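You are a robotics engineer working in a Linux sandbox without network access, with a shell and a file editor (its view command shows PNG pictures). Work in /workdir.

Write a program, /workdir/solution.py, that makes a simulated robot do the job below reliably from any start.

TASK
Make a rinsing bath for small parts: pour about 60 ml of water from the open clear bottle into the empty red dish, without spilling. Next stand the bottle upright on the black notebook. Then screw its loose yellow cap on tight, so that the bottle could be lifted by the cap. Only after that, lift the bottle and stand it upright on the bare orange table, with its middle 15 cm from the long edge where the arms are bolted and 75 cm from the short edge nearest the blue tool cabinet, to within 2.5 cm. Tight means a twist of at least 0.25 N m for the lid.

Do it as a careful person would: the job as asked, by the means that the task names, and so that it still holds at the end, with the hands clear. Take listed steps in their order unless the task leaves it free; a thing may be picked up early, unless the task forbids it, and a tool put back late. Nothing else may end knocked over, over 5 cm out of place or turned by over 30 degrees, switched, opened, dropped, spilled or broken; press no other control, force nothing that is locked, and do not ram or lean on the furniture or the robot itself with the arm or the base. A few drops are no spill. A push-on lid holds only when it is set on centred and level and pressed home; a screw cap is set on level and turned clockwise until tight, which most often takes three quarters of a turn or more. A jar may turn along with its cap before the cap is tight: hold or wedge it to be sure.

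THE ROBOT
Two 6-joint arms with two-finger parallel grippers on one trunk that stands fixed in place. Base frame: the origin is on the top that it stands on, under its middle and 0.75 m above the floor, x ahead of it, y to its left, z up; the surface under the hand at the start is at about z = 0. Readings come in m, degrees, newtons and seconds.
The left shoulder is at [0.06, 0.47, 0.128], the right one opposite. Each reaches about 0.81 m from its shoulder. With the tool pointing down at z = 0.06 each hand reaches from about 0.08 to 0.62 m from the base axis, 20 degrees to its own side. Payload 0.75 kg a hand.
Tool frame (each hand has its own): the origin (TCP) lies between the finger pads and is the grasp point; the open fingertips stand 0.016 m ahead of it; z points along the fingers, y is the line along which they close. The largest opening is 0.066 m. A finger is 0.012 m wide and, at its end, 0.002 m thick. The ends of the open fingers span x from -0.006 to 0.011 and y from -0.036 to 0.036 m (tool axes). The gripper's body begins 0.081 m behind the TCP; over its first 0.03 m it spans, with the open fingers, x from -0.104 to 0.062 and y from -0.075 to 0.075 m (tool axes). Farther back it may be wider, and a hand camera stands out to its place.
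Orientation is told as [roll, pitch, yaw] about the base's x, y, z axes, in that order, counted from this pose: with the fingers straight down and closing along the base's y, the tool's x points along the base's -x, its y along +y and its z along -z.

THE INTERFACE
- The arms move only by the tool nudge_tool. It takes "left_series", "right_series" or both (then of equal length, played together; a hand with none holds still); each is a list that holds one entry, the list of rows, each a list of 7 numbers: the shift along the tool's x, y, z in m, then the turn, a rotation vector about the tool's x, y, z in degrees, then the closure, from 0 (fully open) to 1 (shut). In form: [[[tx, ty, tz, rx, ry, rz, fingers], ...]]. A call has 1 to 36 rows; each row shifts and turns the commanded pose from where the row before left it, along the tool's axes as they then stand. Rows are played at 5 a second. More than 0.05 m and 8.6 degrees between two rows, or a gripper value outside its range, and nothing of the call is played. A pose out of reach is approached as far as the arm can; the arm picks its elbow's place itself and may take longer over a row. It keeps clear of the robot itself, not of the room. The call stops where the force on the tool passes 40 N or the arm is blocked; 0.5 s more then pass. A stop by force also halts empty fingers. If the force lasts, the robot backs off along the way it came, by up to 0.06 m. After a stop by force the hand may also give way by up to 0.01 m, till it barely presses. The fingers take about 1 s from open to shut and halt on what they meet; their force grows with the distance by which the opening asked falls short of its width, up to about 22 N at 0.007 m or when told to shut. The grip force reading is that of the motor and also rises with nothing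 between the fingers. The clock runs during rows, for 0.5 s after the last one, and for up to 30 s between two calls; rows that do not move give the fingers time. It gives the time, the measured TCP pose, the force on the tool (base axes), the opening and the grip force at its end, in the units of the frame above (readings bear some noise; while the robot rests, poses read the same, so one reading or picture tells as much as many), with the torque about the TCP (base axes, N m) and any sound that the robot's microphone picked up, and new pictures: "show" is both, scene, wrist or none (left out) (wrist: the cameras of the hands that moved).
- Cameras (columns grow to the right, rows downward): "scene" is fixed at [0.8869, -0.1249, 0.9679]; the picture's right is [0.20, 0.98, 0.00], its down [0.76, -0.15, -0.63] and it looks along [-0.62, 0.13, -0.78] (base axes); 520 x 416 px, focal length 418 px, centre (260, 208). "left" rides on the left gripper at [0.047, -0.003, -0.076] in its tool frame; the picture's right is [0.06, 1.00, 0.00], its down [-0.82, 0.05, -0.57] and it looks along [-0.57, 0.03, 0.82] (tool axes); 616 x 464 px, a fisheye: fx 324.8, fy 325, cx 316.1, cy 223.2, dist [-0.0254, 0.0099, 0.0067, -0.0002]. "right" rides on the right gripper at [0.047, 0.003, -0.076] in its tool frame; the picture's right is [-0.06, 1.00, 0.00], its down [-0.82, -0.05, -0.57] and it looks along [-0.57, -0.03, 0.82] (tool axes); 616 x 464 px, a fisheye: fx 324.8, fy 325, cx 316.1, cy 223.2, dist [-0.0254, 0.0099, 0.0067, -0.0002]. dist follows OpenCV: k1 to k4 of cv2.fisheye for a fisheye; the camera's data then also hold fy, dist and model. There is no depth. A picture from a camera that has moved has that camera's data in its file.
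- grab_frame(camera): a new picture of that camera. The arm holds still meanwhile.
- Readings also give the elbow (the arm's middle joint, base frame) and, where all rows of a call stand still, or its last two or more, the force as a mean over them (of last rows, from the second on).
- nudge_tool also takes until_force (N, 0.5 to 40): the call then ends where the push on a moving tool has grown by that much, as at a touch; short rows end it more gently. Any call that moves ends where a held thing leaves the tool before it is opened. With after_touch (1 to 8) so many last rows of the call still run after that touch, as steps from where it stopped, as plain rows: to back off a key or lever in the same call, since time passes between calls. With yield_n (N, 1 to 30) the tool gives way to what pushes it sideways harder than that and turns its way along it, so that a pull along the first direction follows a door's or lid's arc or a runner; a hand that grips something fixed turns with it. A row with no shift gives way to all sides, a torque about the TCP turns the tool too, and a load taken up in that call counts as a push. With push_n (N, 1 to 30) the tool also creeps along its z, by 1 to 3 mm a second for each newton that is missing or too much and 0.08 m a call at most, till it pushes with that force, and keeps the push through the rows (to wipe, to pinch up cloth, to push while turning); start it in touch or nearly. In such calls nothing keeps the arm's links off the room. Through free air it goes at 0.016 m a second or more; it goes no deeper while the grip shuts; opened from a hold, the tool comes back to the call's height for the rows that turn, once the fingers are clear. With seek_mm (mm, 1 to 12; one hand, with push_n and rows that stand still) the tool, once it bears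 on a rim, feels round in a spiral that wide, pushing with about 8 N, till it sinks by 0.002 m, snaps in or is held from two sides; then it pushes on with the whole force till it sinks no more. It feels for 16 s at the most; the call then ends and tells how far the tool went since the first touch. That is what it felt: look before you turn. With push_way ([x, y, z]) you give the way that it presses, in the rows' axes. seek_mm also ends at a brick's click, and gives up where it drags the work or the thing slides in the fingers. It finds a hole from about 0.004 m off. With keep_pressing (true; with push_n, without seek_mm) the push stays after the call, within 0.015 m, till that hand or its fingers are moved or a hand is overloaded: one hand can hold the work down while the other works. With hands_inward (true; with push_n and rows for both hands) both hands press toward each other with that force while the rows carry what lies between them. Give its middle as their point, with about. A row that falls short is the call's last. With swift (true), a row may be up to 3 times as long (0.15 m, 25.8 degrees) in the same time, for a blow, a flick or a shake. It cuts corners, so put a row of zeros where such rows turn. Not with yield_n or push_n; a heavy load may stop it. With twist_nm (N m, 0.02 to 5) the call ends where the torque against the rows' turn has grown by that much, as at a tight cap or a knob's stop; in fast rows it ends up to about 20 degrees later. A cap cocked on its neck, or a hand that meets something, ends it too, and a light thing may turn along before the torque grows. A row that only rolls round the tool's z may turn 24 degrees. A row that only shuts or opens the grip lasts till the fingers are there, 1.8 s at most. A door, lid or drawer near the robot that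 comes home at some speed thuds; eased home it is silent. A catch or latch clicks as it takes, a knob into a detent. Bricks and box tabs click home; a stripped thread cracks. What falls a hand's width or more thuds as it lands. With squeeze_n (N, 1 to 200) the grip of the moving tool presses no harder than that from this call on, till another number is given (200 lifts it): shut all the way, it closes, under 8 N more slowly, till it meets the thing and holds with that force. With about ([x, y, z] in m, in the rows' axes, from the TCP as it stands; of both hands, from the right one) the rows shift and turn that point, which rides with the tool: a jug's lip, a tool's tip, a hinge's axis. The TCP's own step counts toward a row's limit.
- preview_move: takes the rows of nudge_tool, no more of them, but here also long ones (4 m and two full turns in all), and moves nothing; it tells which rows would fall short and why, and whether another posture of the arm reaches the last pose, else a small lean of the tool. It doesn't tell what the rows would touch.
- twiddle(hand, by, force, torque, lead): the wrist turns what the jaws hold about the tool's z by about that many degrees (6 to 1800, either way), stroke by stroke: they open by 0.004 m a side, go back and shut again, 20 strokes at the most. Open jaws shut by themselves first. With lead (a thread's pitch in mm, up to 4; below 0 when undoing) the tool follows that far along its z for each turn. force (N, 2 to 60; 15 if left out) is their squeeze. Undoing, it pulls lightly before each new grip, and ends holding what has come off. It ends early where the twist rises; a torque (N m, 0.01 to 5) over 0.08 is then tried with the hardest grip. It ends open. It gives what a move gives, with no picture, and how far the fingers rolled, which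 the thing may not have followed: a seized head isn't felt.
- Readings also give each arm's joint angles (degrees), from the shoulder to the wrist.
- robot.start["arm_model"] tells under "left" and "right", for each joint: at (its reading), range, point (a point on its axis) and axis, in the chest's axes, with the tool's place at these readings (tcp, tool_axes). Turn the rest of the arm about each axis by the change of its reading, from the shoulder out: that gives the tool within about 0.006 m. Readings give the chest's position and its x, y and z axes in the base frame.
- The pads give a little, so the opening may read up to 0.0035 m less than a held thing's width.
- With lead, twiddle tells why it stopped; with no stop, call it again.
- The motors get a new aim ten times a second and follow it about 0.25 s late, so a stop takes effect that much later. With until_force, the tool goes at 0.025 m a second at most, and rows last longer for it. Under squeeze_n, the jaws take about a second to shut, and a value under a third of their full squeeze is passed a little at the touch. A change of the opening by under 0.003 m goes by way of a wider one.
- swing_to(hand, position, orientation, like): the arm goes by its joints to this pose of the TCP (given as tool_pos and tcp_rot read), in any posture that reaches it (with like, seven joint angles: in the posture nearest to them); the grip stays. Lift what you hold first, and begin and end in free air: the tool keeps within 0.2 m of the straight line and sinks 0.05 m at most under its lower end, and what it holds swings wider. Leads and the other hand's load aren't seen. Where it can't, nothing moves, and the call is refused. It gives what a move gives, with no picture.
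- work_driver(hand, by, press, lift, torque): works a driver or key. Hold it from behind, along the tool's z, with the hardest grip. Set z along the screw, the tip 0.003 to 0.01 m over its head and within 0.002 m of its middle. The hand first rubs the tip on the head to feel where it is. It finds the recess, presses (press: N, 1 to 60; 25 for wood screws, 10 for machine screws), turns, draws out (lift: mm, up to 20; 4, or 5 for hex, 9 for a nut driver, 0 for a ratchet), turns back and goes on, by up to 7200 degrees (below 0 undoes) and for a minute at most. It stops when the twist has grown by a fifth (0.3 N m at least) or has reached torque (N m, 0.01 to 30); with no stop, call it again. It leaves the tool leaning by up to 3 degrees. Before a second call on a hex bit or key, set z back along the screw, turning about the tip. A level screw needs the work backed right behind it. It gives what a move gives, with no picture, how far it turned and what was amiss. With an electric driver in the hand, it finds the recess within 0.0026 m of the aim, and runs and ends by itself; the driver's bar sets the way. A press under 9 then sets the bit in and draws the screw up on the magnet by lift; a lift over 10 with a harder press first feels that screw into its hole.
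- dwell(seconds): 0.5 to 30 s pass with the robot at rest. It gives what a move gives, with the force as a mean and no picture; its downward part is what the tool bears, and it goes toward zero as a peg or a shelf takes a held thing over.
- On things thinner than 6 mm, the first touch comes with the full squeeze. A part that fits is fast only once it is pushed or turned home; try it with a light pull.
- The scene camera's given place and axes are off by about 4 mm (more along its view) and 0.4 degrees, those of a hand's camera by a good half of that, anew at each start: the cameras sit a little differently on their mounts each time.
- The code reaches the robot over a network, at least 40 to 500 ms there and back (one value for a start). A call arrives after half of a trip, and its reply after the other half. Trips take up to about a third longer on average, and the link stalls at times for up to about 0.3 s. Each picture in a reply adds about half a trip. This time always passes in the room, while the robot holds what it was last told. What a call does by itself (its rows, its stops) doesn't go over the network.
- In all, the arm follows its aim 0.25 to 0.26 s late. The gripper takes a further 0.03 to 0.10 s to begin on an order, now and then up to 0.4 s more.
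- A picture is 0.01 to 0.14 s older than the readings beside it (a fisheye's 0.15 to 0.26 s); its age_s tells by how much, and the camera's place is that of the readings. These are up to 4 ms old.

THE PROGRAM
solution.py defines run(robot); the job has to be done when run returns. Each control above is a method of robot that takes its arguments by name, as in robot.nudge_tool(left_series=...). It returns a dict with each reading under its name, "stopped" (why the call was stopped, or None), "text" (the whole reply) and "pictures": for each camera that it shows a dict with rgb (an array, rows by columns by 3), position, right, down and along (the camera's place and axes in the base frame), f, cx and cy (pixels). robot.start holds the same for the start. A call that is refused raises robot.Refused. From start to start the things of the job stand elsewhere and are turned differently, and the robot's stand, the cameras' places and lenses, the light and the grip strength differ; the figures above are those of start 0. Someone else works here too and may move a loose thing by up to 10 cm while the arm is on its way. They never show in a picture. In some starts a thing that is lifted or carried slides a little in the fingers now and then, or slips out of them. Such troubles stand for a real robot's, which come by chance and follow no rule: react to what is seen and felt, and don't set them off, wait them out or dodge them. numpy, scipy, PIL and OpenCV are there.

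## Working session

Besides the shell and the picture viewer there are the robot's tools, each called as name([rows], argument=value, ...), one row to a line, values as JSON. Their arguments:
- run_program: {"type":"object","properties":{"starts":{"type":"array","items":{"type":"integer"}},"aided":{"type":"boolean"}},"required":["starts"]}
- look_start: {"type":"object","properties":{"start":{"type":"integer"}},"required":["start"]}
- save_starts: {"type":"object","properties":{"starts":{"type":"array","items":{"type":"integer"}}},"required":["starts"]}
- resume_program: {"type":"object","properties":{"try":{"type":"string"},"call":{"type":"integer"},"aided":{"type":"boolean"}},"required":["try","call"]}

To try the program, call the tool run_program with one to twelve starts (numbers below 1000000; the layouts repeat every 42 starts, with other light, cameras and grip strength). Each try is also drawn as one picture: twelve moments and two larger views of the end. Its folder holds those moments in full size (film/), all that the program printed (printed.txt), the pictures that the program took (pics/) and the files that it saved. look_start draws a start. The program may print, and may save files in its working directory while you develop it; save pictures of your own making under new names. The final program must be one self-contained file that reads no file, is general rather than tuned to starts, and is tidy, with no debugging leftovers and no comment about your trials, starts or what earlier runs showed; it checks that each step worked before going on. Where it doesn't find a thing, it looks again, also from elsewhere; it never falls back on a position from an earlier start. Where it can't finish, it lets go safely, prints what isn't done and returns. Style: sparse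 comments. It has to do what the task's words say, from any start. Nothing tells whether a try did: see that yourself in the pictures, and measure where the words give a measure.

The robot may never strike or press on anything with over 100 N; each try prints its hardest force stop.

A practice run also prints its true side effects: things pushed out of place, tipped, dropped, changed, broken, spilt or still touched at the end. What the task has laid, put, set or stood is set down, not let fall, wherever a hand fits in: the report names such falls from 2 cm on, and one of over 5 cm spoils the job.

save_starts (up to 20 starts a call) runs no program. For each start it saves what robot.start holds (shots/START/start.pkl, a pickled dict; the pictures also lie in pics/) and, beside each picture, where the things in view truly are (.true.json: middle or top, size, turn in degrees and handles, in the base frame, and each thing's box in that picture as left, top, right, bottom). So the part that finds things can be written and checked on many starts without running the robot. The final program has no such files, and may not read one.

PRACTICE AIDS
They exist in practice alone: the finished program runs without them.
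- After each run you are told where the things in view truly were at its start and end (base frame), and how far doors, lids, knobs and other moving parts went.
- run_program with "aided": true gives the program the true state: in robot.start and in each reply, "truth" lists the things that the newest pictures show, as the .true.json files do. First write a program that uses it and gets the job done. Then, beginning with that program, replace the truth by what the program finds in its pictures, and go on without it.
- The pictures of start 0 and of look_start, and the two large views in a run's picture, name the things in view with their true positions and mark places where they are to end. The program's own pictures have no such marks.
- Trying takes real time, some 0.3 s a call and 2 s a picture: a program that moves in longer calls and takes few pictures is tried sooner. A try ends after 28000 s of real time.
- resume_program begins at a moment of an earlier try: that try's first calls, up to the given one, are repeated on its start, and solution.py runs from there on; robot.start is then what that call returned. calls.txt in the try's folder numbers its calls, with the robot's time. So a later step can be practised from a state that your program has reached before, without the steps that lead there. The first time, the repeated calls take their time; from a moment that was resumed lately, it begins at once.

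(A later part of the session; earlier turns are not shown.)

```bash
cd /workdir; cat src/f_job.py | head -420
```

```text
# ---------------------------------------------------------------- the job

VOLUME = 60.0
FROM_LONG_EDGE, FROM_SHORT_EDGE = 0.15, 0.75
TIGHT = 0.25

# Places of the hand for looking: distance and bearing from the shoulder, height, pitch and roll.
LOOKOUTS = [(0.22, 15, 0.33, 103, 0), (0.2, 35, 0.29, 105, 0), (0.33, 25, 0.33, 90, -140), (0.28, 55, 0.35, 100, -60),
            (0.24, 75, 0.33, 100, 60), (0.22, 82, 0.35, 100, 0), (0.2, 100, 0.37, 100, 0)]
CORNER_LOOKOUTS = [(0.33, -95, 0.33, 100, 0), (0.34, -88, 0.28, 92, 0)]
SENTRY = np.array([0.2, -0.07, 0.3])  # where the left hand looks on from, above the bottle's height
LANE = 0.175  # lower down it comes in along this x, between the pole and the rover
TRAVEL_HEIGHT, CARRY_HEIGHT = 0.3, 0.095
GRIP_HEIGHT, GRIP_PITCH = 0.078, 20.0  # at the water's centre of mass, so that the bottle does not swing in the fingers
PRESS = 30.0
RIM_ABOVE_RING = 0.011


class Job:
    def __init__(self, robot):
        JOB.append(self)  #D
        self.arm, self.eye = Arm(robot, 'right'), Arm(robot, 'left')
        self.places, self.goal = {}, None
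        self.sentry, self.sighted, self.doubted = None, {}, {}
        self.held, self.taken_from = None, None
        self.hold, self.label, self.cap_in_hand = None, None, None
        self.fingertip, self.overshoot = FINGERTIP, np.zeros(3)
        self.capped = self.troubled = False

    # ---- looking

    def lookout(self, radius, heading, z, down, roll):
        arm = self.arm
        return np.minimum(arm.facing(arm.polar(radius, heading, z), down, roll), arm.range[:, 1] + arm.offset - 2)

    def overlook(self, point):
        arm = self.arm
        far = norm(flat(point - arm.shoulder))
        radius = np.clip(far, 0.2, 0.3)
        down = min(np.degrees(np.arctan2(0.33 - point[2], far - radius)) + 10, 105)
        return self.lookout(radius, bearing(point - arm.shoulder), 0.33, down, 0)

    def look_from(self, q):
        self.arm.follow(self.arm.arc(q))
        return self.arm.look()

    def locate(self, name):
        tag('locate ' + name)  #D
        find, middle, _ = THINGS[name]
        near = self.places.get(name, middle)[:3]
        for q in [self.overlook(near)] + [self.lookout(*place) for place in LOOKOUTS]:
            found = find(self.look_from(q), near, 0.2)
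            if found is not None and norm(found[:3] - near) > 0.03:
                found = find(self.look_from(self.overlook(found[:3])), found[:3], 0.03)
            if found is not None:
                self.places[name] = found
                return found
        raise Failed(f'the {name} is not to be seen')

    def pinpoint(self, fit, guess, rolls, by_size):
        """Place of a thing under the hand, from pictures at several rolls. Also trues up the camera's mount."""
        arm, rows, sides = self.arm, [[0, 0, 0, 0.1, 0]], [[0]]
        for angle in rolls:
            arm.follow(arm.roll(angle))
            view = self.look()
            found = fit(view, guess)
            if found is None:
                raise Failed('a thing under the hand went out of sight')
            axes = np.linalg.svd((found - view.c)[None])[2] * [[by_size], [1], [1]]
            rows.append(np.c_[axes, -axes @ arm.R[:, :2]])
            sides.append(axes @ found)
        x, misfit = np.linalg.lstsq(np.vstack(rows), np.concatenate(sides), rcond=None)[:2]
        note('pinpoint', x, np.sqrt(misfit))  #D
        if misfit[0] > 0.002 ** 2 or abs(x[2] - guess[2]) > 0.015:
            raise Failed('the pictures of a thing under the hand disagree')
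        arm.mount = (arm.mount[0] + [x[3], x[4], 0], arm.mount[1])
        return x[:3]

    def look(self):
        arm = self.arm
        view = arm.look()
        if self.held == 'cap':
            view.hide(arm.p + (self.cap_in_hand + CAP * [1.04, 1.04, -1]) @ arm.R.T)
        return view

    def survey(self):
        tag('survey')  #D
        arm, shots = self.arm, []
        for place in CORNER_LOOKOUTS[:1] + LOOKOUTS:
            arm.follow(arm.arc(self.lookout(*place)))
            shots.append(arm.picture())
        self.places = calibrate(arm, shots[1:])
        long = self.table_edge(shots[-2], LOOKOUTS[:3:-1], arm.shoulder + [-0.17, 0.25, 0], 180)
        short = self.table_edge(shots[0], CORNER_LOOKOUTS[::-1], arm.shoulder + [0, -0.5, 0], -90)
        self.goal = np.linalg.solve([long[1], short[1], UP],
                                    [long[0] @ long[1] - FROM_LONG_EDGE, short[0] @ short[1] - FROM_SHORT_EDGE, 0])
        note('goal', self.goal)  #D

    def table_edge(self, shot, lookouts, near, facing):
        edge = find_table_edge(View(shot[0], *self.arm.camera(shot[1])), flat(near), facing)
        for place in lookouts:
            edge = edge or find_table_edge(self.look_from(self.lookout(*place)), flat(near), facing)
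        if edge is None:
            raise Failed('an edge of the table is not to be seen')
        return edge

    # ---- the left hand's camera, which sees what the carried bottle hides from the right one

    def move_eye(self, q):
        eye = self.eye
        if np.abs(eye.goal - q).max() > 0.1:
            folded = [np.r_[b[0], eye.home[1:]] for a, b in ((eye.goal, q), (q, eye.goal)) if abs(a[0] - eye.home[0]) < 20]
            eye.follow(eye.arc(*folded, q))

    def sight(self, *names):
        """Find things, and note how they look from the sentry's place, to tell later whether they have been moved."""
        for name in names:
            self.locate(name)
        tag('sight')  #D
        self.arm.follow(self.arm.arc(self.arm.home))
        ahead = np.mean([self.places[name][:3] for name in names], 0) - SENTRY
        down = np.degrees(np.arctan2(-ahead[2], norm(ahead[:2]))) + 11
        self.sentry = self.eye.solve(SENTRY, tool_axes(bearing(ahead), down), self.eye.home)
        self.move_eye(self.sentry)
        view, book = self.eye.look(), self.places['notebook']
        self.sighted['notebook'] = find_book(view, book[:3], 0.048, [book[5]], 0.1, (0, 1, 2, 5))
        if 'dish' in names:
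            self.sighted['dish'] = find_dish(view, self.places['dish'][:3], 0.06)
        note('sighted', {n: None if f is None else (f - self.places[n]).round(3) for n, f in self.sighted.items()})  #D
        self.move_eye(self.eye.home)

    def check_place(self, name, fit):
        before, place = self.sighted[name], self.places[name]
        # A thing that was in doubt once and has been found in the same place since needs no second look.
        if before is None or norm((self.doubted.get(name, np.inf) - place)[:2]) < 0.01:
            return
        # Only coming by the same way does the hand end in the same place.
        self.move_eye(self.eye.home)
        self.move_eye(self.sentry)
        now = fit(self.eye.look(), before)
        note('moved', name, None if now is None else (now - before).round(3))  #D
        if now is None or norm((now - before)[:2]) > 0.012:
            self.doubted[name] = place
            raise Failed(f'the {name} is not where it was seen')

    def watch(self, dish):
        eye = self.eye
        for down, distance in ((50, 0.22), (44, 0.24), (38, 0.26), (36, 0.28), (36, 0.31), (36, 0.35), (36, 0.4)):
            heading = -np.degrees(np.arccos(np.clip((dish[0] - LANE) / distance, -0.8, 0.8)))
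            R = tool_axes(heading, down)
            q = eye.solve(dish - way(heading) * distance + UP * 0.58 * distance - R @ eye.mount[0], R, eye.home)
            if eye.margin(q) > 4:
                break
        self.move_eye(q)

    def gauge(self, near):
        """The dish's middle as the left hand sees it, and the water in it."""
        view = self.eye.look()
        rim = find_dish(view, near, 0.06, 0.03)
        if rim is None:
            raise Failed('the dish is not to be seen from the left hand')
        return rim[:3], water_in(view, rim)

    # ---- the bottle

    def swing(self, p, R, swing=3.0):
        """Carry the bottle to a pose, keeping it away from the arm's own shoulder."""
        arm = self.arm
        p0, R0 = arm.aim
        middle = (p0 + p) / 2
        out = flat(middle - arm.shoulder)
        if norm(p - p0) > 0.1 and norm(out) < 0.22:
            middle += out * (0.22 / norm(out) - 1)
        arm.follow(arm.line([(middle, R0 @ turn(turn_of(R0.T @ R) / 2)), (p, R)], 0.015, swing))

    def see_hold(self):
        """Look how the bottle sits in the fingers. False if it has slid too far to be tilted."""
        arm = self.arm
        if arm.width < 0.045:
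            raise Failed('the bottle has slipped out of the fingers')
        self.hold = self.label.hold(arm.look(), arm.p, arm.R) or (SHOULDER_HEIGHT, 0.0, self.hold[2])
        height, depth, pitch = self.hold
        return height < GRIP_HEIGHT + 0.018 and depth < 0.01 and abs(pitch - GRIP_PITCH) < 18

    def upright(self, foot):
        """The tool's pose with the held bottle upright on a point."""
        height, depth, pitch = self.hold
        heading = bearing(self.arm.pose(self.arm.sideways(foot + UP * height, pitch))[1][:, 2])
        return foot + UP * height - way(heading) * depth, tool_axes(heading, pitch)

    def find_bottle(self):
        """Middle of the bottle's foot."""
        name = 'cap' if self.capped else 'bottle'
        foot = self.locate(name) - UP * RING_HEIGHT
        if foot[2] > BOOK_TOP / 2 and not self.on_notebook(foot, 0):
            self.places[name][2] = RING_HEIGHT + 0.004
            foot = self.locate(name) - UP * RING_HEIGHT
        return foot

    def take_bottle(self):
        arm, foot = self.arm, self.find_bottle()
        tag('take bottle')  #D
        find = find_cap_side if self.capped else find_ring_side
        grasp = arm.sideways(foot + UP * GRIP_HEIGHT, GRIP_PITCH)
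        R = arm.pose(grasp)[1]
        heading = bearing(R[:, 2])
        arm.follow(arm.arc(arm.solve(foot - way(heading) * 0.1 + UP * 0.29, tool_axes(heading, 30), grasp)))
        for back in (0.08, 0.0):
            arm.go(foot - way(heading) * back + UP * (RING_HEIGHT + 0.006 * self.capped - R[2] @ arm.mount[0]), R, 0.015)
            arm.settle()
            neck = find(arm.look(), foot + UP * RING_HEIGHT)
            if neck is None:
                raise Failed('the bottle is not where it was seen')
            foot = foot + flat(neck - foot)
        arm.go(foot + UP * 0.15, step=0.008)
        arm.settle()
        arm.go(foot + UP * GRIP_HEIGHT, step=0.006)
        arm.settle(1, 0.003)
        arm.grip(1)
        if not 0.055 < arm.width < 0.0645:
            raise Failed('the fingers did not close on the bottle')
        self.held, self.taken_from, self.hold = 'bottle', foot, (GRIP_HEIGHT, 0.0, GRIP_PITCH)
        self.label = Label(arm.look(), arm.p, arm.R, self.hold)
        for lift, step in ((0.03, 0.005), (CARRY_HEIGHT, 0.01)):
            arm.go(foot + UP * (self.hold[0] + lift), step=step)
            if not self.see_hold() or self.hold[0] > GRIP_HEIGHT + 0.012:
                raise Failed('the bottle has slid in the fingers')

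    def raise_bottle(self):
        arm = self.arm
        heading = bearing(arm.aim[1][:, 1]) - 90
        self.swing(flat(arm.aim[0]) + UP * (self.hold[0] + CARRY_HEIGHT), tool_axes(heading, self.hold[2]))
        self.see_hold()

    def bring_bottle(self, foot):
        self.swing(*self.upright(flat(foot) + UP * CARRY_HEIGHT))
        self.see_hold()
        self.arm.go(*self.upright(foot + UP * 0.04), step=0.01, swing=3)
        self.arm.settle()

    def stand_bottle(self, foot):
        arm = self.arm
        self.see_hold()
        arm.go(*self.upright(foot + UP * 0.02), step=0.006, swing=2)
        if not arm.touch_down(0.1):
            raise Failed('the bottle met nothing to stand on')
        arm.go(arm.aim[0] + UP * 0.004)
        self.places['cap' if self.capped else 'bottle'] = foot + UP * RING_HEIGHT
        self.let_go()

    def let_go(self):
        """Open the hand, and take it up and away from what stands between or under its fingers."""
        arm = self.arm
        if arm.closure:
            arm.grip(0)
        self.held = None
        p, R = arm.aim
        if R[2, 2] > -0.95 and p[2] < RING_HEIGHT:
            heading = bearing(R[:, 2])
            arm.go(p - R[:, 2] * 0.06, step=0.008)
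            arm.go(flat(p) - way(heading) * 0.09 + UP * TRAVEL_HEIGHT, tool_axes(heading, 35))
        elif p[2] < 0.15:
            arm.go(p + UP * 0.03, step=0.008)
            arm.follow(arm.arc(arm.facing(flat(p) + UP * 0.17), arm.facing(flat(p) + UP * TRAVEL_HEIGHT)))
        elif p[2] < TRAVEL_HEIGHT - 0.02:
            arm.go(flat(p) + UP * (TRAVEL_HEIGHT - 0.015), step=0.01)

    # ---- pouring

    def tilt(self, *tilts, swing=3.0):
        """Tilt the bottle with its mouth over the dish and its foot clear of the table."""
        dish, (height, depth, pitch) = self.places['dish'][:3], self.hold
        heading = bearing(dish - self.arm.shoulder) + 75
        spot = flat(dish) - way(heading) * (BOTTLE_HEIGHT - height + 0.015)
        for tilt in tilts:
            z = 0.098 + depth + height * max(np.cos(np.radians(tilt)) - 0.2, 0) * 1.25
            self.swing(spot + UP * z, tool_axes(heading, pitch + tilt), swing)

    def pour(self):
        arm = self.arm
        self.sight('notebook', 'dish')
        self.take_bottle()
        tag('pour')  #D
        self.tilt(15, 45)
        self.check_place('dish', fit_dish)
        self.tilt(66)
        arm.settle()
        self.watch(self.places['dish'][:3])
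        first, volume = self.gauge(self.places['dish'][:3])
        tilt, before = 78.0, self.hold
        while volume < VOLUME - 4:
            if not self.see_hold():
                raise Failed('the bottle has slid in the fingers')
            if tilt > 105:
                raise Failed('no water comes')
            if np.all(np.abs(np.subtract(self.hold, before)) < [0.005, 0.005, 5]):
                self.hold = before
            else:
                tilt, before = min(tilt, 78.0), self.hold
            self.tilt(tilt, swing=2)
            arm.wait(float(np.clip((VOLUME - volume) / 8, 0.5, 3)))
            note('TILT', tilt)  #D
            self.tilt(tilt - 7, swing=2)
            arm.wait(4)
            earlier, (middle, volume) = volume, self.gauge(first)
            note('VOLUME', round(volume, 1))  #D
            if norm(middle - first) > 0.015:
                raise Failed('the dish has moved')
            # The same dip again would give half as much as the last, and each degree more some 14 ml.
            tilt += np.clip((0.85 * (VOLUME - volume) - 0.5 * (volume - earlier)) / 14, 0.1, 1.5)
        self.volume = volume  #D
        self.raise_bottle()

    # ---- the notebook

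    def spot_on_notebook(self):
        """A point well inside its cover, as far from the rover and as easy to reach as may be."""
        book = self.places['notebook']
        spots = placed(book, grid([0, 0, 0], [0.008, 0.028, 0], 0.004))
        crowded = np.maximum(spots[:, 1] - self.goal[1] + 0.07, 0)
        far = np.maximum(norm((spots - self.arm.shoulder)[:, :2]) - 0.42, 0)
        return spots[np.argmin(crowded + far + 0.3 * norm(spots - book[:3]))]

    def on_notebook(self, foot, margin):
        book = self.places['notebook']
        note('on book', (foot - book[:3]) @ Rz(book[5]))  #D
        return np.all(np.abs((foot - book[:3]) @ Rz(book[5]))[:2] < BOOK_HALF - margin)

    def stands_on_notebook(self, margin):
        self.locate('notebook')
        return self.on_notebook(self.find_bottle(), margin)

    def stand_on_notebook(self):
        if not self.held:
            self.sight('notebook')
            self.take_bottle()
        tag('notebook')  #D
        self.move_eye(self.eye.home)
        self.bring_bottle(self.spot_on_notebook())
        self.check_place('notebook', fit_book)
        self.stand_bottle(self.spot_on_notebook())
        self.move_eye(self.eye.home)
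        if not self.stands_on_notebook(0.025):
            raise Failed('the bottle is not well on the notebook')

    # ---- the cap

    def take_cap(self):
        arm = self.arm
        cap = self.locate('cap')
        tag('take cap')  #D
        arm.follow(arm.arc(arm.facing(cap + UP * 0.25), arm.facing(cap + UP * 0.15), arm.facing(cap + UP * 0.07)))
        arm.settle(1, 0.004)
        cap = find_cap(arm.look(), cap, 0.03)
        if cap is None:
            raise Failed('the cap is not where it was seen')
        cap = self.pinpoint(fit_cap, cap, (70, -70, 0), 0.3)
        arm.descend(cap + UP * (FINGERTIP + 0.011))
        cap = self.centre_on_cap(cap)
        arm.grip(0.38)
        if not arm.touch_down(0.025, 0.001):
            raise Failed('the fingers did not meet the table')
        self.fingertip = arm.p[2] - cap[2]
        note('TIP', self.fingertip)  #D
        arm.ease_up(0.002)
        cap = self.centre_on_cap(cap)
        arm.grip(1)
        if not 0.027 < arm.width < 0.034:
            raise Failed('the fingers did not close on the cap')
        self.held, self.taken_from, self.cap_in_hand = 'cap', cap, (cap - arm.p) @ arm.R
        self.see_cap()
        depth = self.cap_in_hand[2]
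        arm.go(arm.aim[0] + UP * 0.03, step=0.008)
        self.see_cap()
        if self.cap_in_hand[2] > depth + 0.0025 or abs(self.cap_in_hand[0]) > 0.004:
            raise Failed('the cap has slid in the fingers')
        arm.follow(arm.arc(arm.facing(cap + UP * 0.17), arm.facing(flat(cap) + UP * TRAVEL_HEIGHT)))

    def centre_on_cap(self, cap):
        arm = self.arm
        for _ in range(3):
            cap = fit_cap(arm.look(), cap)
            if cap is None:
                raise Failed('the cap is not where it was seen')
            note('cap in hand', (cap - arm.p) @ arm.R)  #D
            if norm(flat(cap - arm.p)) < 0.001:
                break
            arm.steer(cap)
        return cap

    def held_cap(self):
        return self.arm.p + self.arm.R @ self.cap_in_hand

    def see_cap(self):
        arm = self.arm
        if arm.width < 0.027:
            raise Failed('the cap has slipped out of the fingers')
        seen = fit_cap(arm.look(), self.held_cap(), reach=14)
        note('SEE CAP', None if seen is None else np.round((seen - arm.p) @ arm.R * 1000, 1))  #D
        if seen is None:
            raise Failed('the cap is not to be seen in the fingers')
        self.cap_in_hand = (seen - arm.p) @ arm.R

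    def seat_cap(self):
        arm, ring = self.arm, self.places['bottle']
        tag('seat cap')  #D
        arm.follow(arm.arc(arm.facing(ring + UP * 0.09, roll=80)))
        arm.settle(1, 0.004)
        self.see_cap()
        ring = find_ring(self.look(), ring, 0.03)
        if ring is None:
            raise Failed('the bottle is not where it was seen')
        arm.go(ring + UP * (0.045 + self.cap_in_hand[2]), step=0.01)
        ring = self.places['bottle'] = self.pinpoint(fit_ring, ring, (80, -40, -160), 0)
        for _ in range(4):
            self.see_cap()
            arm.descend(ring + UP * (RIM_ABOVE_RING + 0.005) - arm.R @ self.cap_in_hand)
            seen = fit_ring(self.look(), ring, (0, 1), 5)
```

```bash
cd /workdir; sed -n '420,600p' src/f_job.py
```

```text
            seen = fit_ring(self.look(), ring, (0, 1), 5)
            ring = ring if seen is None else seen
            arm.steer(ring - arm.R @ self.cap_in_hand)
            if self.feel_for_neck(ring):
                arm.touch_down(0.012, 0.0015)
                note('HEIGHT', np.round((self.held_cap() - ring) * 1000, 1))  #D
                return
        raise Failed('the cap does not go over the neck')

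    def feel_for_neck(self, ring):
        """Lower the cap lightly, rolling it to and fro so that it can slide on the rim, until it drops over the neck."""
        arm, tries = self.arm, 0
        give = (arm.levers()[:, 2] ** 2 / STIFFNESS).sum()
        for i in range(40):
            miss = ring - self.held_cap()
            note('FEEL', tries, np.round(-miss * 1000, 1), round((arm.p - arm.aim[0])[2] / give, 1))  #D
            if -miss[2] < RIM_ABOVE_RING - 0.003:
                return True
            bearing_down = (arm.p - arm.aim[0])[2] > 5 * give
            tries += bearing_down
            arm.coax(miss + way(tries // 4 * 137) * min(tries // 4, 3) * 0.0005)
            goal = arm.solve(arm.aim[0] - UP * 0.001 * (not bearing_down), arm.aim[1])
            arm.follow([np.r_[goal[:5], -160 + 4 * (-1) ** i]])
        return False

    def run_cap_down(self):
        arm = self.arm
        tag('screw')  #D
        self.see_cap()
        seated = self.places['cap'] = self.held_cap()
        self.held, self.capped = None, True
        arm.lean(12)
        arm.follow(arm.roll(150, 5))
        self.see_cap()
        self.places['cap'] = self.held_cap()
        note('HEIGHT', np.round((self.places['cap'] - self.places['bottle']) * 1000, 1), round((seated - self.held_cap())[2] * 1000, 1), arm.twist)  #D
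        if (seated - self.held_cap())[2] < 0.0012:
            arm.follow(arm.roll(-172, 5))
            self.held, self.capped = 'cap', False
            raise Failed('the cap does not run down its thread')
        arm.lean(-15)
        arm.grip(0)

    def centre_over_cap(self, roll):
        arm, cap = self.arm, self.places['cap']
        arm.trim[:] = 0
        arm.go(flat(arm.aim[0]) + UP * max(arm.aim[0][2], cap[2] + 0.065), step=0.008)
        arm.follow(arm.arc(arm.facing(cap + UP * 0.065, roll=roll), swing=8))
        for half in (0.027, 0.003, 0.003):
            cap = find_cap(arm.look(), cap, half)
            if cap is None:
                raise Failed('the cap is not to be seen on the bottle')
            self.places['cap'] = cap
            if half > 0.01:
                arm.descend(cap + UP * (CAP_HEIGHT + self.fingertip + 0.008))
            elif norm(flat(cap - arm.p)) < 0.001:
                break
            arm.steer(cap)

    def twist_home(self, roll, torque):
        """Turn the cap with the fingertips pressed ever harder on its top, which also holds the bottle on the notebook."""
        arm = self.arm
        self.centre_over_cap(roll)
        arm.grip(0.64)
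        note('DOWN')  #D
        if not arm.touch_down(0.022):
            raise Failed('the fingers did not meet the cap')
        arm.look()  #D
        rest, wound = arm.goal, arm.wound(PRESS)
        stopped = not arm.play([rest + wound * min(i / 12, 1) + [0, 0, 0, 0, 0, 2 * i] for i in range(1, 18)], twist_nm=torque)
        tight = stopped and 'torque' in arm.reply['stopped']
        note('TWIST', roll, torque, (arm.reply['stopped'] or f'- {arm.twist} {arm.load}')[:60])  #D
        arm.look()  #D
        note('UP')  #D
        if not stopped:
            arm.follow([np.r_[rest[:5], arm.goal[5]]])
        arm.go(arm.aim[0] + UP * 0.02, step=0.004)
        arm.grip(0)
        return tight

    def tighten(self):
        tag('tighten')  #D
        for roll, margin in zip((-20, -65, 25, -110, -20, -65, 25, -110), np.linspace(0.019, 0.005, 8)):
            self.twist = (roll, margin)  #D
            if self.twist_home(roll, TIGHT + float(margin)):
                self.places['cap'][2] = BOOK_TOP + RING_HEIGHT
                return
        raise Failed('the cap is not tight')

    def close(self):
        if self.troubled and not self.stands_on_notebook(0.012):
            self.stand_on_notebook()
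        if not self.capped:
            self.take_cap()
            self.seat_cap()
            self.run_cap_down()
        self.tighten()

    def carry(self):
        self.take_bottle()
        tag('carry')  #D
        self.bring_bottle(self.goal - self.overshoot)
        self.stand_bottle(self.goal - self.overshoot)
        miss = flat(self.find_bottle() - self.goal)
        note('END', miss, self.goal)  #D
        if norm(miss) > 0.011:
            self.overshoot += miss * min(0.7, 0.012 / norm(miss))
            raise Failed('the bottle is not at its place')

    # ---- after a mishap

    def recover(self):
        """Put back what the hand still holds, and take both hands clear."""
        tag('recover')  #D
        arm, self.troubled = self.arm, True
        if self.held:
            arm.grip(1)
        if self.held == 'bottle' and arm.width > 0.045:
            if norm(flat(arm.aim[0] - self.taken_from)) > 0.02:
                self.raise_bottle()
                self.move_eye(self.eye.home)
                self.bring_bottle(self.taken_from)
            self.stand_bottle(self.taken_from)
        elif self.held == 'cap' and arm.width > 0.02:
            cap = self.taken_from
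            if norm(flat(arm.aim[0] - cap)) > 0.02:
                arm.go(flat(arm.aim[0]) + UP * TRAVEL_HEIGHT, step=0.01)
                arm.follow(arm.arc(*(arm.facing(cap + UP * z) for z in (TRAVEL_HEIGHT, 0.17))))
            arm.follow(arm.arc(arm.facing(cap + UP * (self.cap_in_hand[2] + 0.015)), step=0.01))
            arm.touch_down(0.04, 0.001)
        self.let_go()
        self.move_eye(self.eye.home)


def run(robot):
    job = Job(robot)
    steps = [('look over the table', job.survey),
             ('pour the water into the dish', job.pour),
             ('stand the bottle on the notebook', job.stand_on_notebook),
             ('screw the cap on tight', job.close),
             ('stand the bottle at its place on the table', job.carry)]
    troubles = []
    while steps and len(troubles) < 4:  #D
    #R while steps and len(troubles) < 5:
        try:
            steps[0][1]()
            steps, troubles = steps[1:], []
        except (Failed, robot.Refused) as trouble:
            troubles.append(trouble)
            print('*', TAG[0], trouble); note('FAILED', trouble); job.arm.look()  #D
            try:
                job.recover()
            except (Failed, robot.Refused) as trouble:
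                troubles.append(trouble)
                print('**', TAG[0], trouble); note('FAILED', trouble)  #D
    if steps:
        print(f"Not done: {'; '.join(what for what, _ in steps)} ({troubles[-1]}).")
    else:
        job.arm.play(job.arm.arc(job.arm.home))
        print('ok', round(job.volume), job.twist[0], round(job.twist[1], 3))  #D
```

```bash
cd /workdir; cat src/c_view.py src/d_find.py src/e_calib.py
```

```text
# ---------------------------------------------------------------- pictures

OPEN_FINGERS = np.array([[(0, 232), (218, 140), (228, 200), (160, 464), (0, 464)],
                         [(616, 222), (400, 134), (394, 196), (462, 464), (616, 464)]])
HALF_SHUT_FINGERS = np.array([[(0, 255), (255, 148), (264, 195), (235, 464), (0, 464)],
                              [(616, 245), (365, 143), (358, 192), (388, 464), (616, 464)]])


class View:
    """A hand camera's picture, with the camera's place c and axes R."""

    def __init__(self, picture, c, R, width=OPEN):
        self.img = picture['rgb'].astype(np.float32)
        self.c, self.R = c, R
        self.f = np.array([picture['f'], picture['fy']])
        self.middle = np.array([picture['cx'], picture['cy']])
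        self.dist = np.r_[picture['dist'][::-1], 1.0]
        self.clear = np.zeros(self.img.shape[:2], np.float32)
        self.clear[3:-3, 3:-3] = 1
        cv2.fillPoly(self.clear, np.int32(HALF_SHUT_FINGERS + (OPEN_FINGERS - HALF_SHUT_FINGERS) * (2 * width / OPEN - 1)), 0)

    def hide(self, points):
        """Leave out what lies behind a convex thing."""
        cv2.fillConvexPoly(self.clear, cv2.convexHull(np.int32(self.project(points))), 0)
        return self

    def project(self, points):
        X = (points - self.c) @ self.R
        r = np.hypot(X[..., 0], X[..., 1]) + 1e-12
        t = np.arctan2(r, X[..., 2])
        return X[..., :2] * (t * np.polyval(self.dist, np.minimum(t * t, 2)) / r)[..., None] * self.f + self.middle

    def scale(self, point):
        """Pixels per metre at a point."""
        return self.f[0] / norm(point - self.c)

    def red(self):
        r, g, b = cv2.split(self.img + 6)
        return np.minimum(r - g, r - 2 * g + b) / (r + g + b)

    def yellow(self):
        r, g, b = cv2.split(self.img + 8)
        return np.clip((np.minimum(g, 1.1 * r) * 2 - r - b) / (r + g + b), -0.05, 1)

    def gold(self):
        r, g, b = cv2.split(self.img)
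        return np.minimum(r, 1.3 * g) - b

    def grey(self):
        r, _, b = cv2.split(blur(self.img, 1) + 5)
        return -np.abs(np.log(b / r) + 0.05)


def sample(img, uv):
    points = np.float32(uv).reshape(-1, 2)
    padded = np.vstack([points, np.zeros((-len(points) % 1000, 2), np.float32)]).reshape(-1, 1000, 2)
    values = cv2.remap(img, padded, None, cv2.INTER_LINEAR, borderMode=cv2.BORDER_REPLICATE)
    return values.reshape(-1, *img.shape[2:])[:len(points)].reshape(uv.shape[:-1] + img.shape[2:])


def blur(img, sigma):
    return cv2.GaussianBlur(img, (0, 0), sigma)


def silhouette(view, centre, points, n=72):
    """Points along the outline of a convex thing, as offsets from its centre."""
    rays = centre + points - view.c
    axes = np.linalg.svd((centre - view.c)[None])[2]
    plane = rays @ axes[1:].T / (rays @ axes[0])[:, None]
    hull = cv2.convexHull(np.float32(plane * 1000), returnPoints=False)[:, 0]
    hull = np.r_[hull, hull[0]]
    length = np.r_[0, np.cumsum(norm(np.diff(plane[hull], axis=0)))]
    at = (np.arange(n) + 0.5) / n * length[-1]
    return np.stack([np.interp(at, length, points[hull, k]) for k in range(3)], 1)


def outward(uv):
    normal = (np.roll(uv, -1, 0) - np.roll(uv, 1, 0))[:, ::-1] * [1, -1]
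    normal /= norm(normal)[:, None] + 1e-9
    return normal * np.sign(((uv - uv.mean(0)) * normal).sum())


def summit(t, score):
    """Place and height of each row's highest peak."""
    i = np.clip(np.argmax(score, 1), 1, len(t) - 2)
    a, b, c = (score[np.arange(len(score)), i + k] for k in (-1, 0, 1))
    shift = np.clip(0.5 * (a - c) / np.minimum(a - 2 * b + c, -1e-9), -1, 1)
    return t[i] + (t[1] - t[0]) * shift, b * ((b >= a) & (b >= c))


def trace(view, feature, uv, reach, ridge):
    """Where a feature falls off (or peaks) across a closed curve of the picture."""
    normal = outward(uv)
    t = np.arange(-reach, reach + 0.1, 0.5)
    lines = uv[:, None] + t[:, None] * normal[:, None]
    along = (normal[:, ::-1] * [1, -1])[:, None]
    profile = sum(sample(feature, lines + k * along) for k in (-1, 0, 1)) / 3
    score = gaussian_filter1d(profile, 1.6, axis=1, order=0 if ridge else 1, mode='nearest')
    shift, strength = summit(t, score if ridge else -2 * score)
    return uv + shift[:, None] * normal, normal, strength, sample(view.clear, lines).min(1) > 0.5


def placed(pose, points):
    return pose[:3] + points @ turn(pose[3:]).T


def fit_curve(view, feature, curve, pose, free, reach, least, ridge=False, use=None):
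    """Refine the free parts of a pose so that a curve lies on the picture's edges.

    Gives the pose, the share of the curve in sight, and the share of that which fits."""
    pose, free = np.array(pose, float), list(free)
    for reach in (reach, (reach + 3) / 2, 3.5, 3):
        points = curve(pose) if callable(curve) else curve
        found, normal, strength, seen = trace(view, feature, view.project(placed(pose, points)), reach, ridge)
        if use is not None:
            seen &= use(placed(pose, points))
        good = seen & (strength > least)
        if good.sum() < 12:
            return pose, seen.mean(), 0.0

        def miss(x):
            trial = pose.copy()
            trial[free] = x
            return ((view.project(placed(trial, points)) - found) * normal).sum(1)[good]

        pose[free] = robust_fit(miss, pose[free], reach / 5)
    return pose, seen.mean(), (np.abs(miss(pose[free])) < 1.2).sum() / seen.sum()


def search(view, feature, centres, inside, outside=None):
    """The centre at which a feature is highest on some points, against others round them."""
    def mean(points):
        uv = view.project(centres[:, None] + points)
        clear = sample(view.clear, uv)
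        return (sample(feature, uv) * clear).sum(1) / (clear.sum(1) + 1e-6), clear.mean(1)

    score, clear = mean(inside)
    if outside is not None:
        around, clear_around = mean(outside)
        score, clear = score - around, np.minimum(clear, clear_around + 0.1)
    score = np.where(clear > 0.55, score * np.minimum(clear + 0.2, 1), -1)
    best = np.argmax(score)
    return centres[best], score[best]


# ---------------------------------------------------------------- finding things

DISH_RADIUS, DISH_TOP = 0.064, 0.041
CAP_RADIUS, CAP_HEIGHT = 0.0157, 0.013
RING_RADIUS, BAR_LENGTH, RING_HEIGHT, BOTTLE_HEIGHT = 0.015, 0.0312, 0.2035, 0.213
LABEL_MIDDLE, LABEL_HALF, SHOULDER_HEIGHT = 0.09, 0.03, 0.135
BOOK_HALF, BOOK_TOP, BOOK_THICK = np.array([0.0525, 0.074]), 0.019, 0.011
CAP = np.vstack([circle(r, z) for r, z in ((0.0157, 0), (0.0157, 0.0113), (0.0152, 0.0125), (0.014, 0.013))])


def fit_dish(view, pose, free=range(5), reach=12):
    pose, seen, fits = fit_curve(view, view.img[..., 0] - view.img[..., 1], circle(DISH_RADIUS), pose, free, reach, 3)
    note('    dish', pose, round(seen, 2), round(fits, 2))  #D
    return pose if seen > 0.55 and fits > 0.7 else None


def find_dish(view, near, half, rise=0.0):
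    """Pose of the dish's rim."""
    centres = grid(near, [half, half, rise], 0.006)
    inside = np.vstack([circle(0.055, n=16), circle(0.03, n=6)])
    centre, score = search(view, blur(np.clip(view.red(), 0, 0.3), 2), centres, inside, circle(0.078, 0.004, 16))
    note('    dish search', centre, round(score, 2))  #D
    if score < 0.1:
        return None
    centre, _ = search(view, blur(view.img[..., 0] - view.img[..., 1], 1.5), grid(centre, [0.03, 0.03, rise], 0.003),
                       circle(DISH_RADIUS - 0.004, n=24), circle(DISH_RADIUS + 0.005, n=24))
    return fit_dish(view, np.r_[centre, 0, 0, 0], reach=8)


def water_in(view, rim):
    """Millilitres in the dish, from where the water's edge stands on its far wall."""
    angles = np.radians(bearing(rim[:3] - view.c) + np.linspace(-50, 50, 101))[:, None]
    z = np.arange(-0.0308, -0.008, 0.0002)
    radius = 0.0625 + 0.26 * z
    wall = np.stack([radius * np.cos(angles), radius * np.sin(angles), z + 0 * angles], -1)
    rise = gaussian_filter1d(np.median(sample(view.red(), view.project(placed(rim, wall))), 0), 4, order=1)
    level, strength = summit(z, rise[None])
    note('    water', np.round(level * 1000, 2), np.round(strength * 1000, 2))  #D
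    return (level[0] + 0.0311) * 1e4 if strength[0] > 0.0037 else 0.0


def fit_cap(view, centre, free=range(3), reach=8):
    pose, seen, fits = fit_curve(view, view.yellow(), lambda pose: silhouette(view, pose[:3], CAP),
                                 np.r_[centre, 0, 0, 0], free, reach, 0.006)
    note('    cap', pose[:3], round(seen, 2), round(fits, 2))  #D
    return pose[:3] if seen > 0.6 and fits > 0.65 else None


def fit_cap_top(view, centre):
    """The cap on the bottle, by the upper part of its outline."""
    pose, seen, fits = fit_curve(view, view.yellow(), lambda pose: silhouette(view, pose[:3], CAP),
                                 np.r_[centre, 0, 0, 0], (0, 1), 10, 0.006, use=lambda p: p[:, 2] > centre[2] + 0.002)
    note('    cap top', pose[:3], round(seen, 2), round(fits, 2))  #D
    return pose[:3] if seen > 0.3 and fits > 0.45 else None


def find_cap(view, near, half):
    """Middle of the cap's underside, on the table or on the bottle."""
    inside = np.vstack([circle(0.012, 0.011, 10), circle(0.005, 0.011, 3)])
    yellow, (r, g, b) = view.yellow(), cv2.split(view.img)
    table = np.median(np.r_[0.04, yellow[(r > 1.15 * g) & (g > 1.3 * b) & (r < 1.6 * g) & (view.clear > 0)]])
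    centre, score = search(view, blur(np.clip(yellow - table, 0, 0.1), 1), grid(near, [half, half, 0], 0.003), inside,
                           circle(0.026, 0.007, 12))
    note('    cap search', centre, round(score, 2))  #D
    if score < 0.04:
        return None
    return fit_cap_top(view, centre) if near[2] > 0.1 else fit_cap(view, centre, (0, 1))


def find_cap_side(view, near):
    """Middle of the cap's underside from about its own height."""
    middle = UP * CAP_HEIGHT / 2
    outline = silhouette(view, near, CAP, 24) - middle
    centres = near + grid([0, 0, 0], [0.012, 0.024, 0.014], 0.002) @ Rz(bearing(near - view.c)).T
    centre, score = search(view, view.gold(), centres, middle + 0.85 * outline, middle + 1.2 * outline)
    note('    cap side', (centre - near) @ Rz(bearing(near - view.c)), round(score, 2))  #D
    pose, _, fits = fit_curve(view, view.gold(), lambda pose: silhouette(view, pose[:3], CAP),
                              np.r_[centre, 0, 0, 0], range(3), 5, 3)
    note('    cap side fit', (pose[:3] - near) @ Rz(bearing(near - view.c)), round(fits, 2))  #D
    return pose[:3] if score > 15 and fits > 0.5 else None


def ring_band(view, centre):
    """How much yellower each pixel is than its surroundings, for bands as thin as the ring."""
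    size = 2 * int(0.004 * view.scale(centre) + 1.5) + 1
    return cv2.morphologyEx(blur(view.yellow(), max(0.8, size / 12)), cv2.MORPH_TOPHAT,
                            cv2.getStructuringElement(cv2.MORPH_ELLIPSE, (size, size)))


def near_side(view, centre, points):
    """Which points of the ring are not behind the neck."""
    return (points - centre) @ (view.c - centre) > -0.3 * RING_RADIUS * norm(view.c - centre)


def fit_ring(view, centre, free=range(3), reach=8):
    pose, seen, fits = fit_curve(view, ring_band(view, centre), circle(RING_RADIUS), np.r_[centre, 0, 0, 0], free,
                                 reach, 0.025, True, lambda points: near_side(view, centre, points))
    note('    ring', pose[:3], round(seen, 2), round(fits, 2))  #D
    return pose[:3] if seen > 0.2 and fits > 0.6 else None


def find_ring(view, near, half, rise=0.0, free=(0, 1)):
    """Middle of the yellow ring on the bottle's neck."""
    band = np.minimum(ring_band(view, near), 0.1)
    centre, score = search(view, band, grid(near, [half, half, rise], 0.002), circle(RING_RADIUS, n=20),
                           circle(RING_RADIUS + 0.006, n=12))
    note('    ring search', centre, round(score, 3))  #D
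    return fit_ring(view, centre, free, 5) if score > 0.025 else None


def find_ring_side(view, near):
    """Middle of the ring from about its own height, where it shows as a bar."""
    side, step = way(bearing(near - view.c) + 90), 0.00025
    across, up = np.arange(-0.04, 0.04, step), np.arange(-0.018, 0.018, step)
    gold = sample(view.gold(), view.project(near + across[:, None] * side + up[:, None, None] * UP))
    bar = cv2.morphologyEx(blur(gold, 2), cv2.MORPH_TOPHAT, np.ones((41, 1)))
    row, column = np.unravel_index(np.argmax(cv2.blur(bar, (110, 9))), bar.shape)
    slope = gaussian_filter1d(bar[max(row - 6, 0):row + 7].mean(0), 3, order=1)
    ends, strength = summit(across, np.array([slope * (across < across[column] - 0.008),
                                              -slope * (across > across[column] + 0.008)]))
    found = view.c + (near + ends.mean() * side + up[row] * UP - view.c) * BAR_LENGTH / (ends[1] - ends[0])
    note('    bar', found, (found - near) @ Rz(bearing(near - view.c)) * 1000, strength.round(1))  #D
    return found if strength.min() > 2 and norm(found - near) < 0.025 else None


class Label:
    """Follows the print on a held bottle's label, to tell how the bottle sits in the fingers.

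    A hold is the grip's height on the bottle, how far the bottle's axis is ahead of it, and the tool's pitch to it."""
    HEIGHTS, ANGLES = np.arange(-0.085, 0.065, 0.0005), np.radians(np.arange(118, 243, 2))

    def __init__(self, view, p, R, hold):
        rows = np.flatnonzero(np.abs(self.HEIGHTS + hold[0] - LABEL_MIDDLE) < LABEL_HALF)
        self.print = self.unroll(view, p, R, *hold[1:])[rows, 6:-6]
        self.foot = hold[0] + self.HEIGHTS[rows[0]]

    def unroll(self, view, p, R, depth, pitch):
        x, y, z = np.broadcast_arrays(0.031 * np.cos(self.ANGLES) + depth, 0.031 * np.sin(self.ANGLES), self.HEIGHTS[:, None])
        uv = view.project(p + np.stack([x, y, z], -1) @ tool_axes(0, pitch) @ R.T)
        strip = np.log(sample(view.img, uv)[..., 0] + 10)
        return np.float32(np.tanh((blur(strip, 1.2) - blur(strip, 4)) / 0.15) * (uv[..., 1] > 2))

    def hold(self, view, p, R):
        def match(depth, pitch):
            likeness = cv2.matchTemplate(self.unroll(view, p, R, depth, pitch), self.print, cv2.TM_CCORR).max(1)
            return likeness.max() / (self.print ** 2).sum(), self.foot - self.HEIGHTS[np.argmax(likeness)], depth, pitch

        best = 0, 0, 0.0, 35.0
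        for depth_step, pitch_step, n in ((0.003, 5.0, 7), (0.001, 1.0, 5)):
            best = max(match(best[2] + i * depth_step, best[3] + j * pitch_step)
                       for i in range(-4, 5) for j in range(-n, n + 1))
        note('    hold', round(best[0], 2), 'height', round(best[1] * 1000, 1), 'depth', round(best[2] * 1000, 1), 'pitch', best[3])  #D
        return best[1:] if best[0] > 0.4 else None


def rectangle(half, z=0.0, n=6):
    corners = np.array([(1, 1), (-1, 1), (-1, -1), (1, -1), (1, 1)]) * half
    at = np.arange(4 * n) / n
    return np.stack([np.interp(at, range(5), corners[:, 0]), np.interp(at, range(5), corners[:, 1]), 0 * at + z], 1)


def fit_book(view, pose, free=(0, 1, 5)):
    box = np.vstack([rectangle(BOOK_HALF, z, 1) for z in (0, -BOOK_THICK)])

    def outline(pose):
        R = turn(pose[3:])
        return silhouette(view, pose[:3], box @ R.T) @ R

    pose, seen, fits = fit_curve(view, view.grey(), outline, pose, free, 12, 0.03)
    note('    book', pose, round(seen, 2), round(fits, 2))  #D
    return pose if seen > 0.5 and fits > 0.4 else None


def find_book(view, near, half, turns=range(0, 180, 12), least=0.2, free=(0, 1, 5)):
    """Pose of the notebook's cover."""
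    grey = blur(np.clip(view.grey(), -0.5, -0.2), 2)
    inside = np.vstack([rectangle(BOOK_HALF - 0.01, n=4), rectangle(BOOK_HALF / 2, n=1)])
    outside, centres = rectangle(BOOK_HALF + 0.018, n=4), grid(near, [half, half, 0], 0.008)
    (centre, score), yaw = max(((search(view, grey, centres, inside @ Rz(a).T, outside @ Rz(a).T), a) for a in turns),
                               key=lambda found: found[0][1])
    note('    book search', centre, yaw, round(score, 2))  #D
    return fit_book(view, np.r_[centre, 0, 0, yaw], free) if score > least else None


def find_table_edge(view, near, facing):
    """A point on the edge that faces a bearing, and its normal. The top is yellower than the floor."""
    r, g, b = cv2.split(blur(view.img, 1) + 4)
    orange = cv2.erode(np.float32((r > 1.1 * g) & (g > 1.25 * b) & (g > 0.5 * np.median(g)) & (view.clear > 0)),
                       np.ones((9, 9)))
    across, along, lines = np.arange(-0.13, 0.13, 0.001), np.arange(-0.12, 0.12, 0.003), []
    for a in facing + np.arange(-6, 6.1, 0.5):
        uv = view.project(near + along[:, None, None] * way(a + 90) + across[:, None] * way(a))
        fall = -gaussian_filter1d(sample(np.log(g / r), uv), 2.5, axis=1, order=1, mode='nearest')
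        score = (np.clip(fall, -0.02, 0.02) * sample(orange, uv)).mean(0)
        lines.append((score.max(), near + way(a) * across[np.argmax(score)], way(a)))
    score, point, normal = max(lines, key=lambda line: line[0])
    note('    edge', round(score, 4), point, round(bearing(normal), 1))  #D
    return (point, normal) if score > 0.003 else None

# ---------------------------------------------------------------- survey

# Each thing's finder, with the middle and half width of the part of the table that is searched for it.
THINGS = {
    'dish': (find_dish, np.array([0.27, -0.35, DISH_TOP]), 0.24),
    'cap': (find_cap, np.array([0.12, -0.28, 0.0]), 0.2),
    'notebook': (find_book, np.array([0.4, -0.32, BOOK_TOP]), 0.22),
    'bottle': (find_ring, np.array([0.08, -0.18, RING_HEIGHT]), 0.2),
}
JOINT_DOUBT = np.array([0.7, 0.7, 4, 4, 4])


def calibrate(arm, shots):
    """Find the joint offsets and camera mount with which all pictures agree. Gives the things' places."""
    places = {}
    for _ in range(2):
        sightings = []
        for picture, q in shots:
            view = View(picture, *arm.camera(q))
            for name, (find, middle, half) in THINGS.items():
                found = find(view, places[name], 0.12) if name in places else find(view, middle, half)
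                if found is not None:
                    sightings.append((name, q, found[:3], (found[:3] - view.c) @ view.R))
        names = sorted({s[0] for s in sightings})
        if len(sightings) < 5:
            raise Failed('too little of the table is to be seen')

        def misfit(x):
            arm.offset, arm.lift = np.r_[0, x[:5] * JOINT_DOUBT], x[5] * 0.003
            arm.mount = (arm.read_mount[0] + x[6:9] * 0.0015, arm.read_mount[1] @ turn(x[9:12] * 0.2))
            places.update({name: np.r_[xy / 100, THINGS[name][1][2]] for name, xy in zip(names, x[12:].reshape(-1, 2))})
            errors = []
            for name, q, _, measured in sightings:
                c, R = arm.camera(q)
                expected = (places[name] - c) @ R
                error = (expected / norm(expected) - measured / norm(measured)) / 0.004
                error = np.r_[error, (name == 'dish') * (norm(expected) / norm(measured) - 1) / 0.006]
                errors.append(error / (1 + error @ error / 9) ** 0.4)
            return np.concatenate([x[:12]] + errors)

        guess = [np.median([s[2][:2] for s in sightings if s[0] == name], 0) * 100 for name in names]
        r = misfit(least_squares(misfit, np.concatenate([np.zeros(12)] + guess), max_nfev=40).x)  #D
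        #R misfit(least_squares(misfit, np.concatenate([np.zeros(12)] + guess), max_nfev=40).x)
        note('calib', arm.offset.round(2), round(arm.lift, 4), r[6:12].round(1), [(s[0][0], round(float(e), 1)) for s, e in zip(sightings, norm(r[12:].reshape(-1, 4)))], places)  #D
    arm.read(arm.reply)
    arm.goal = arm.sent - arm.trim + arm.offset
    return places
```

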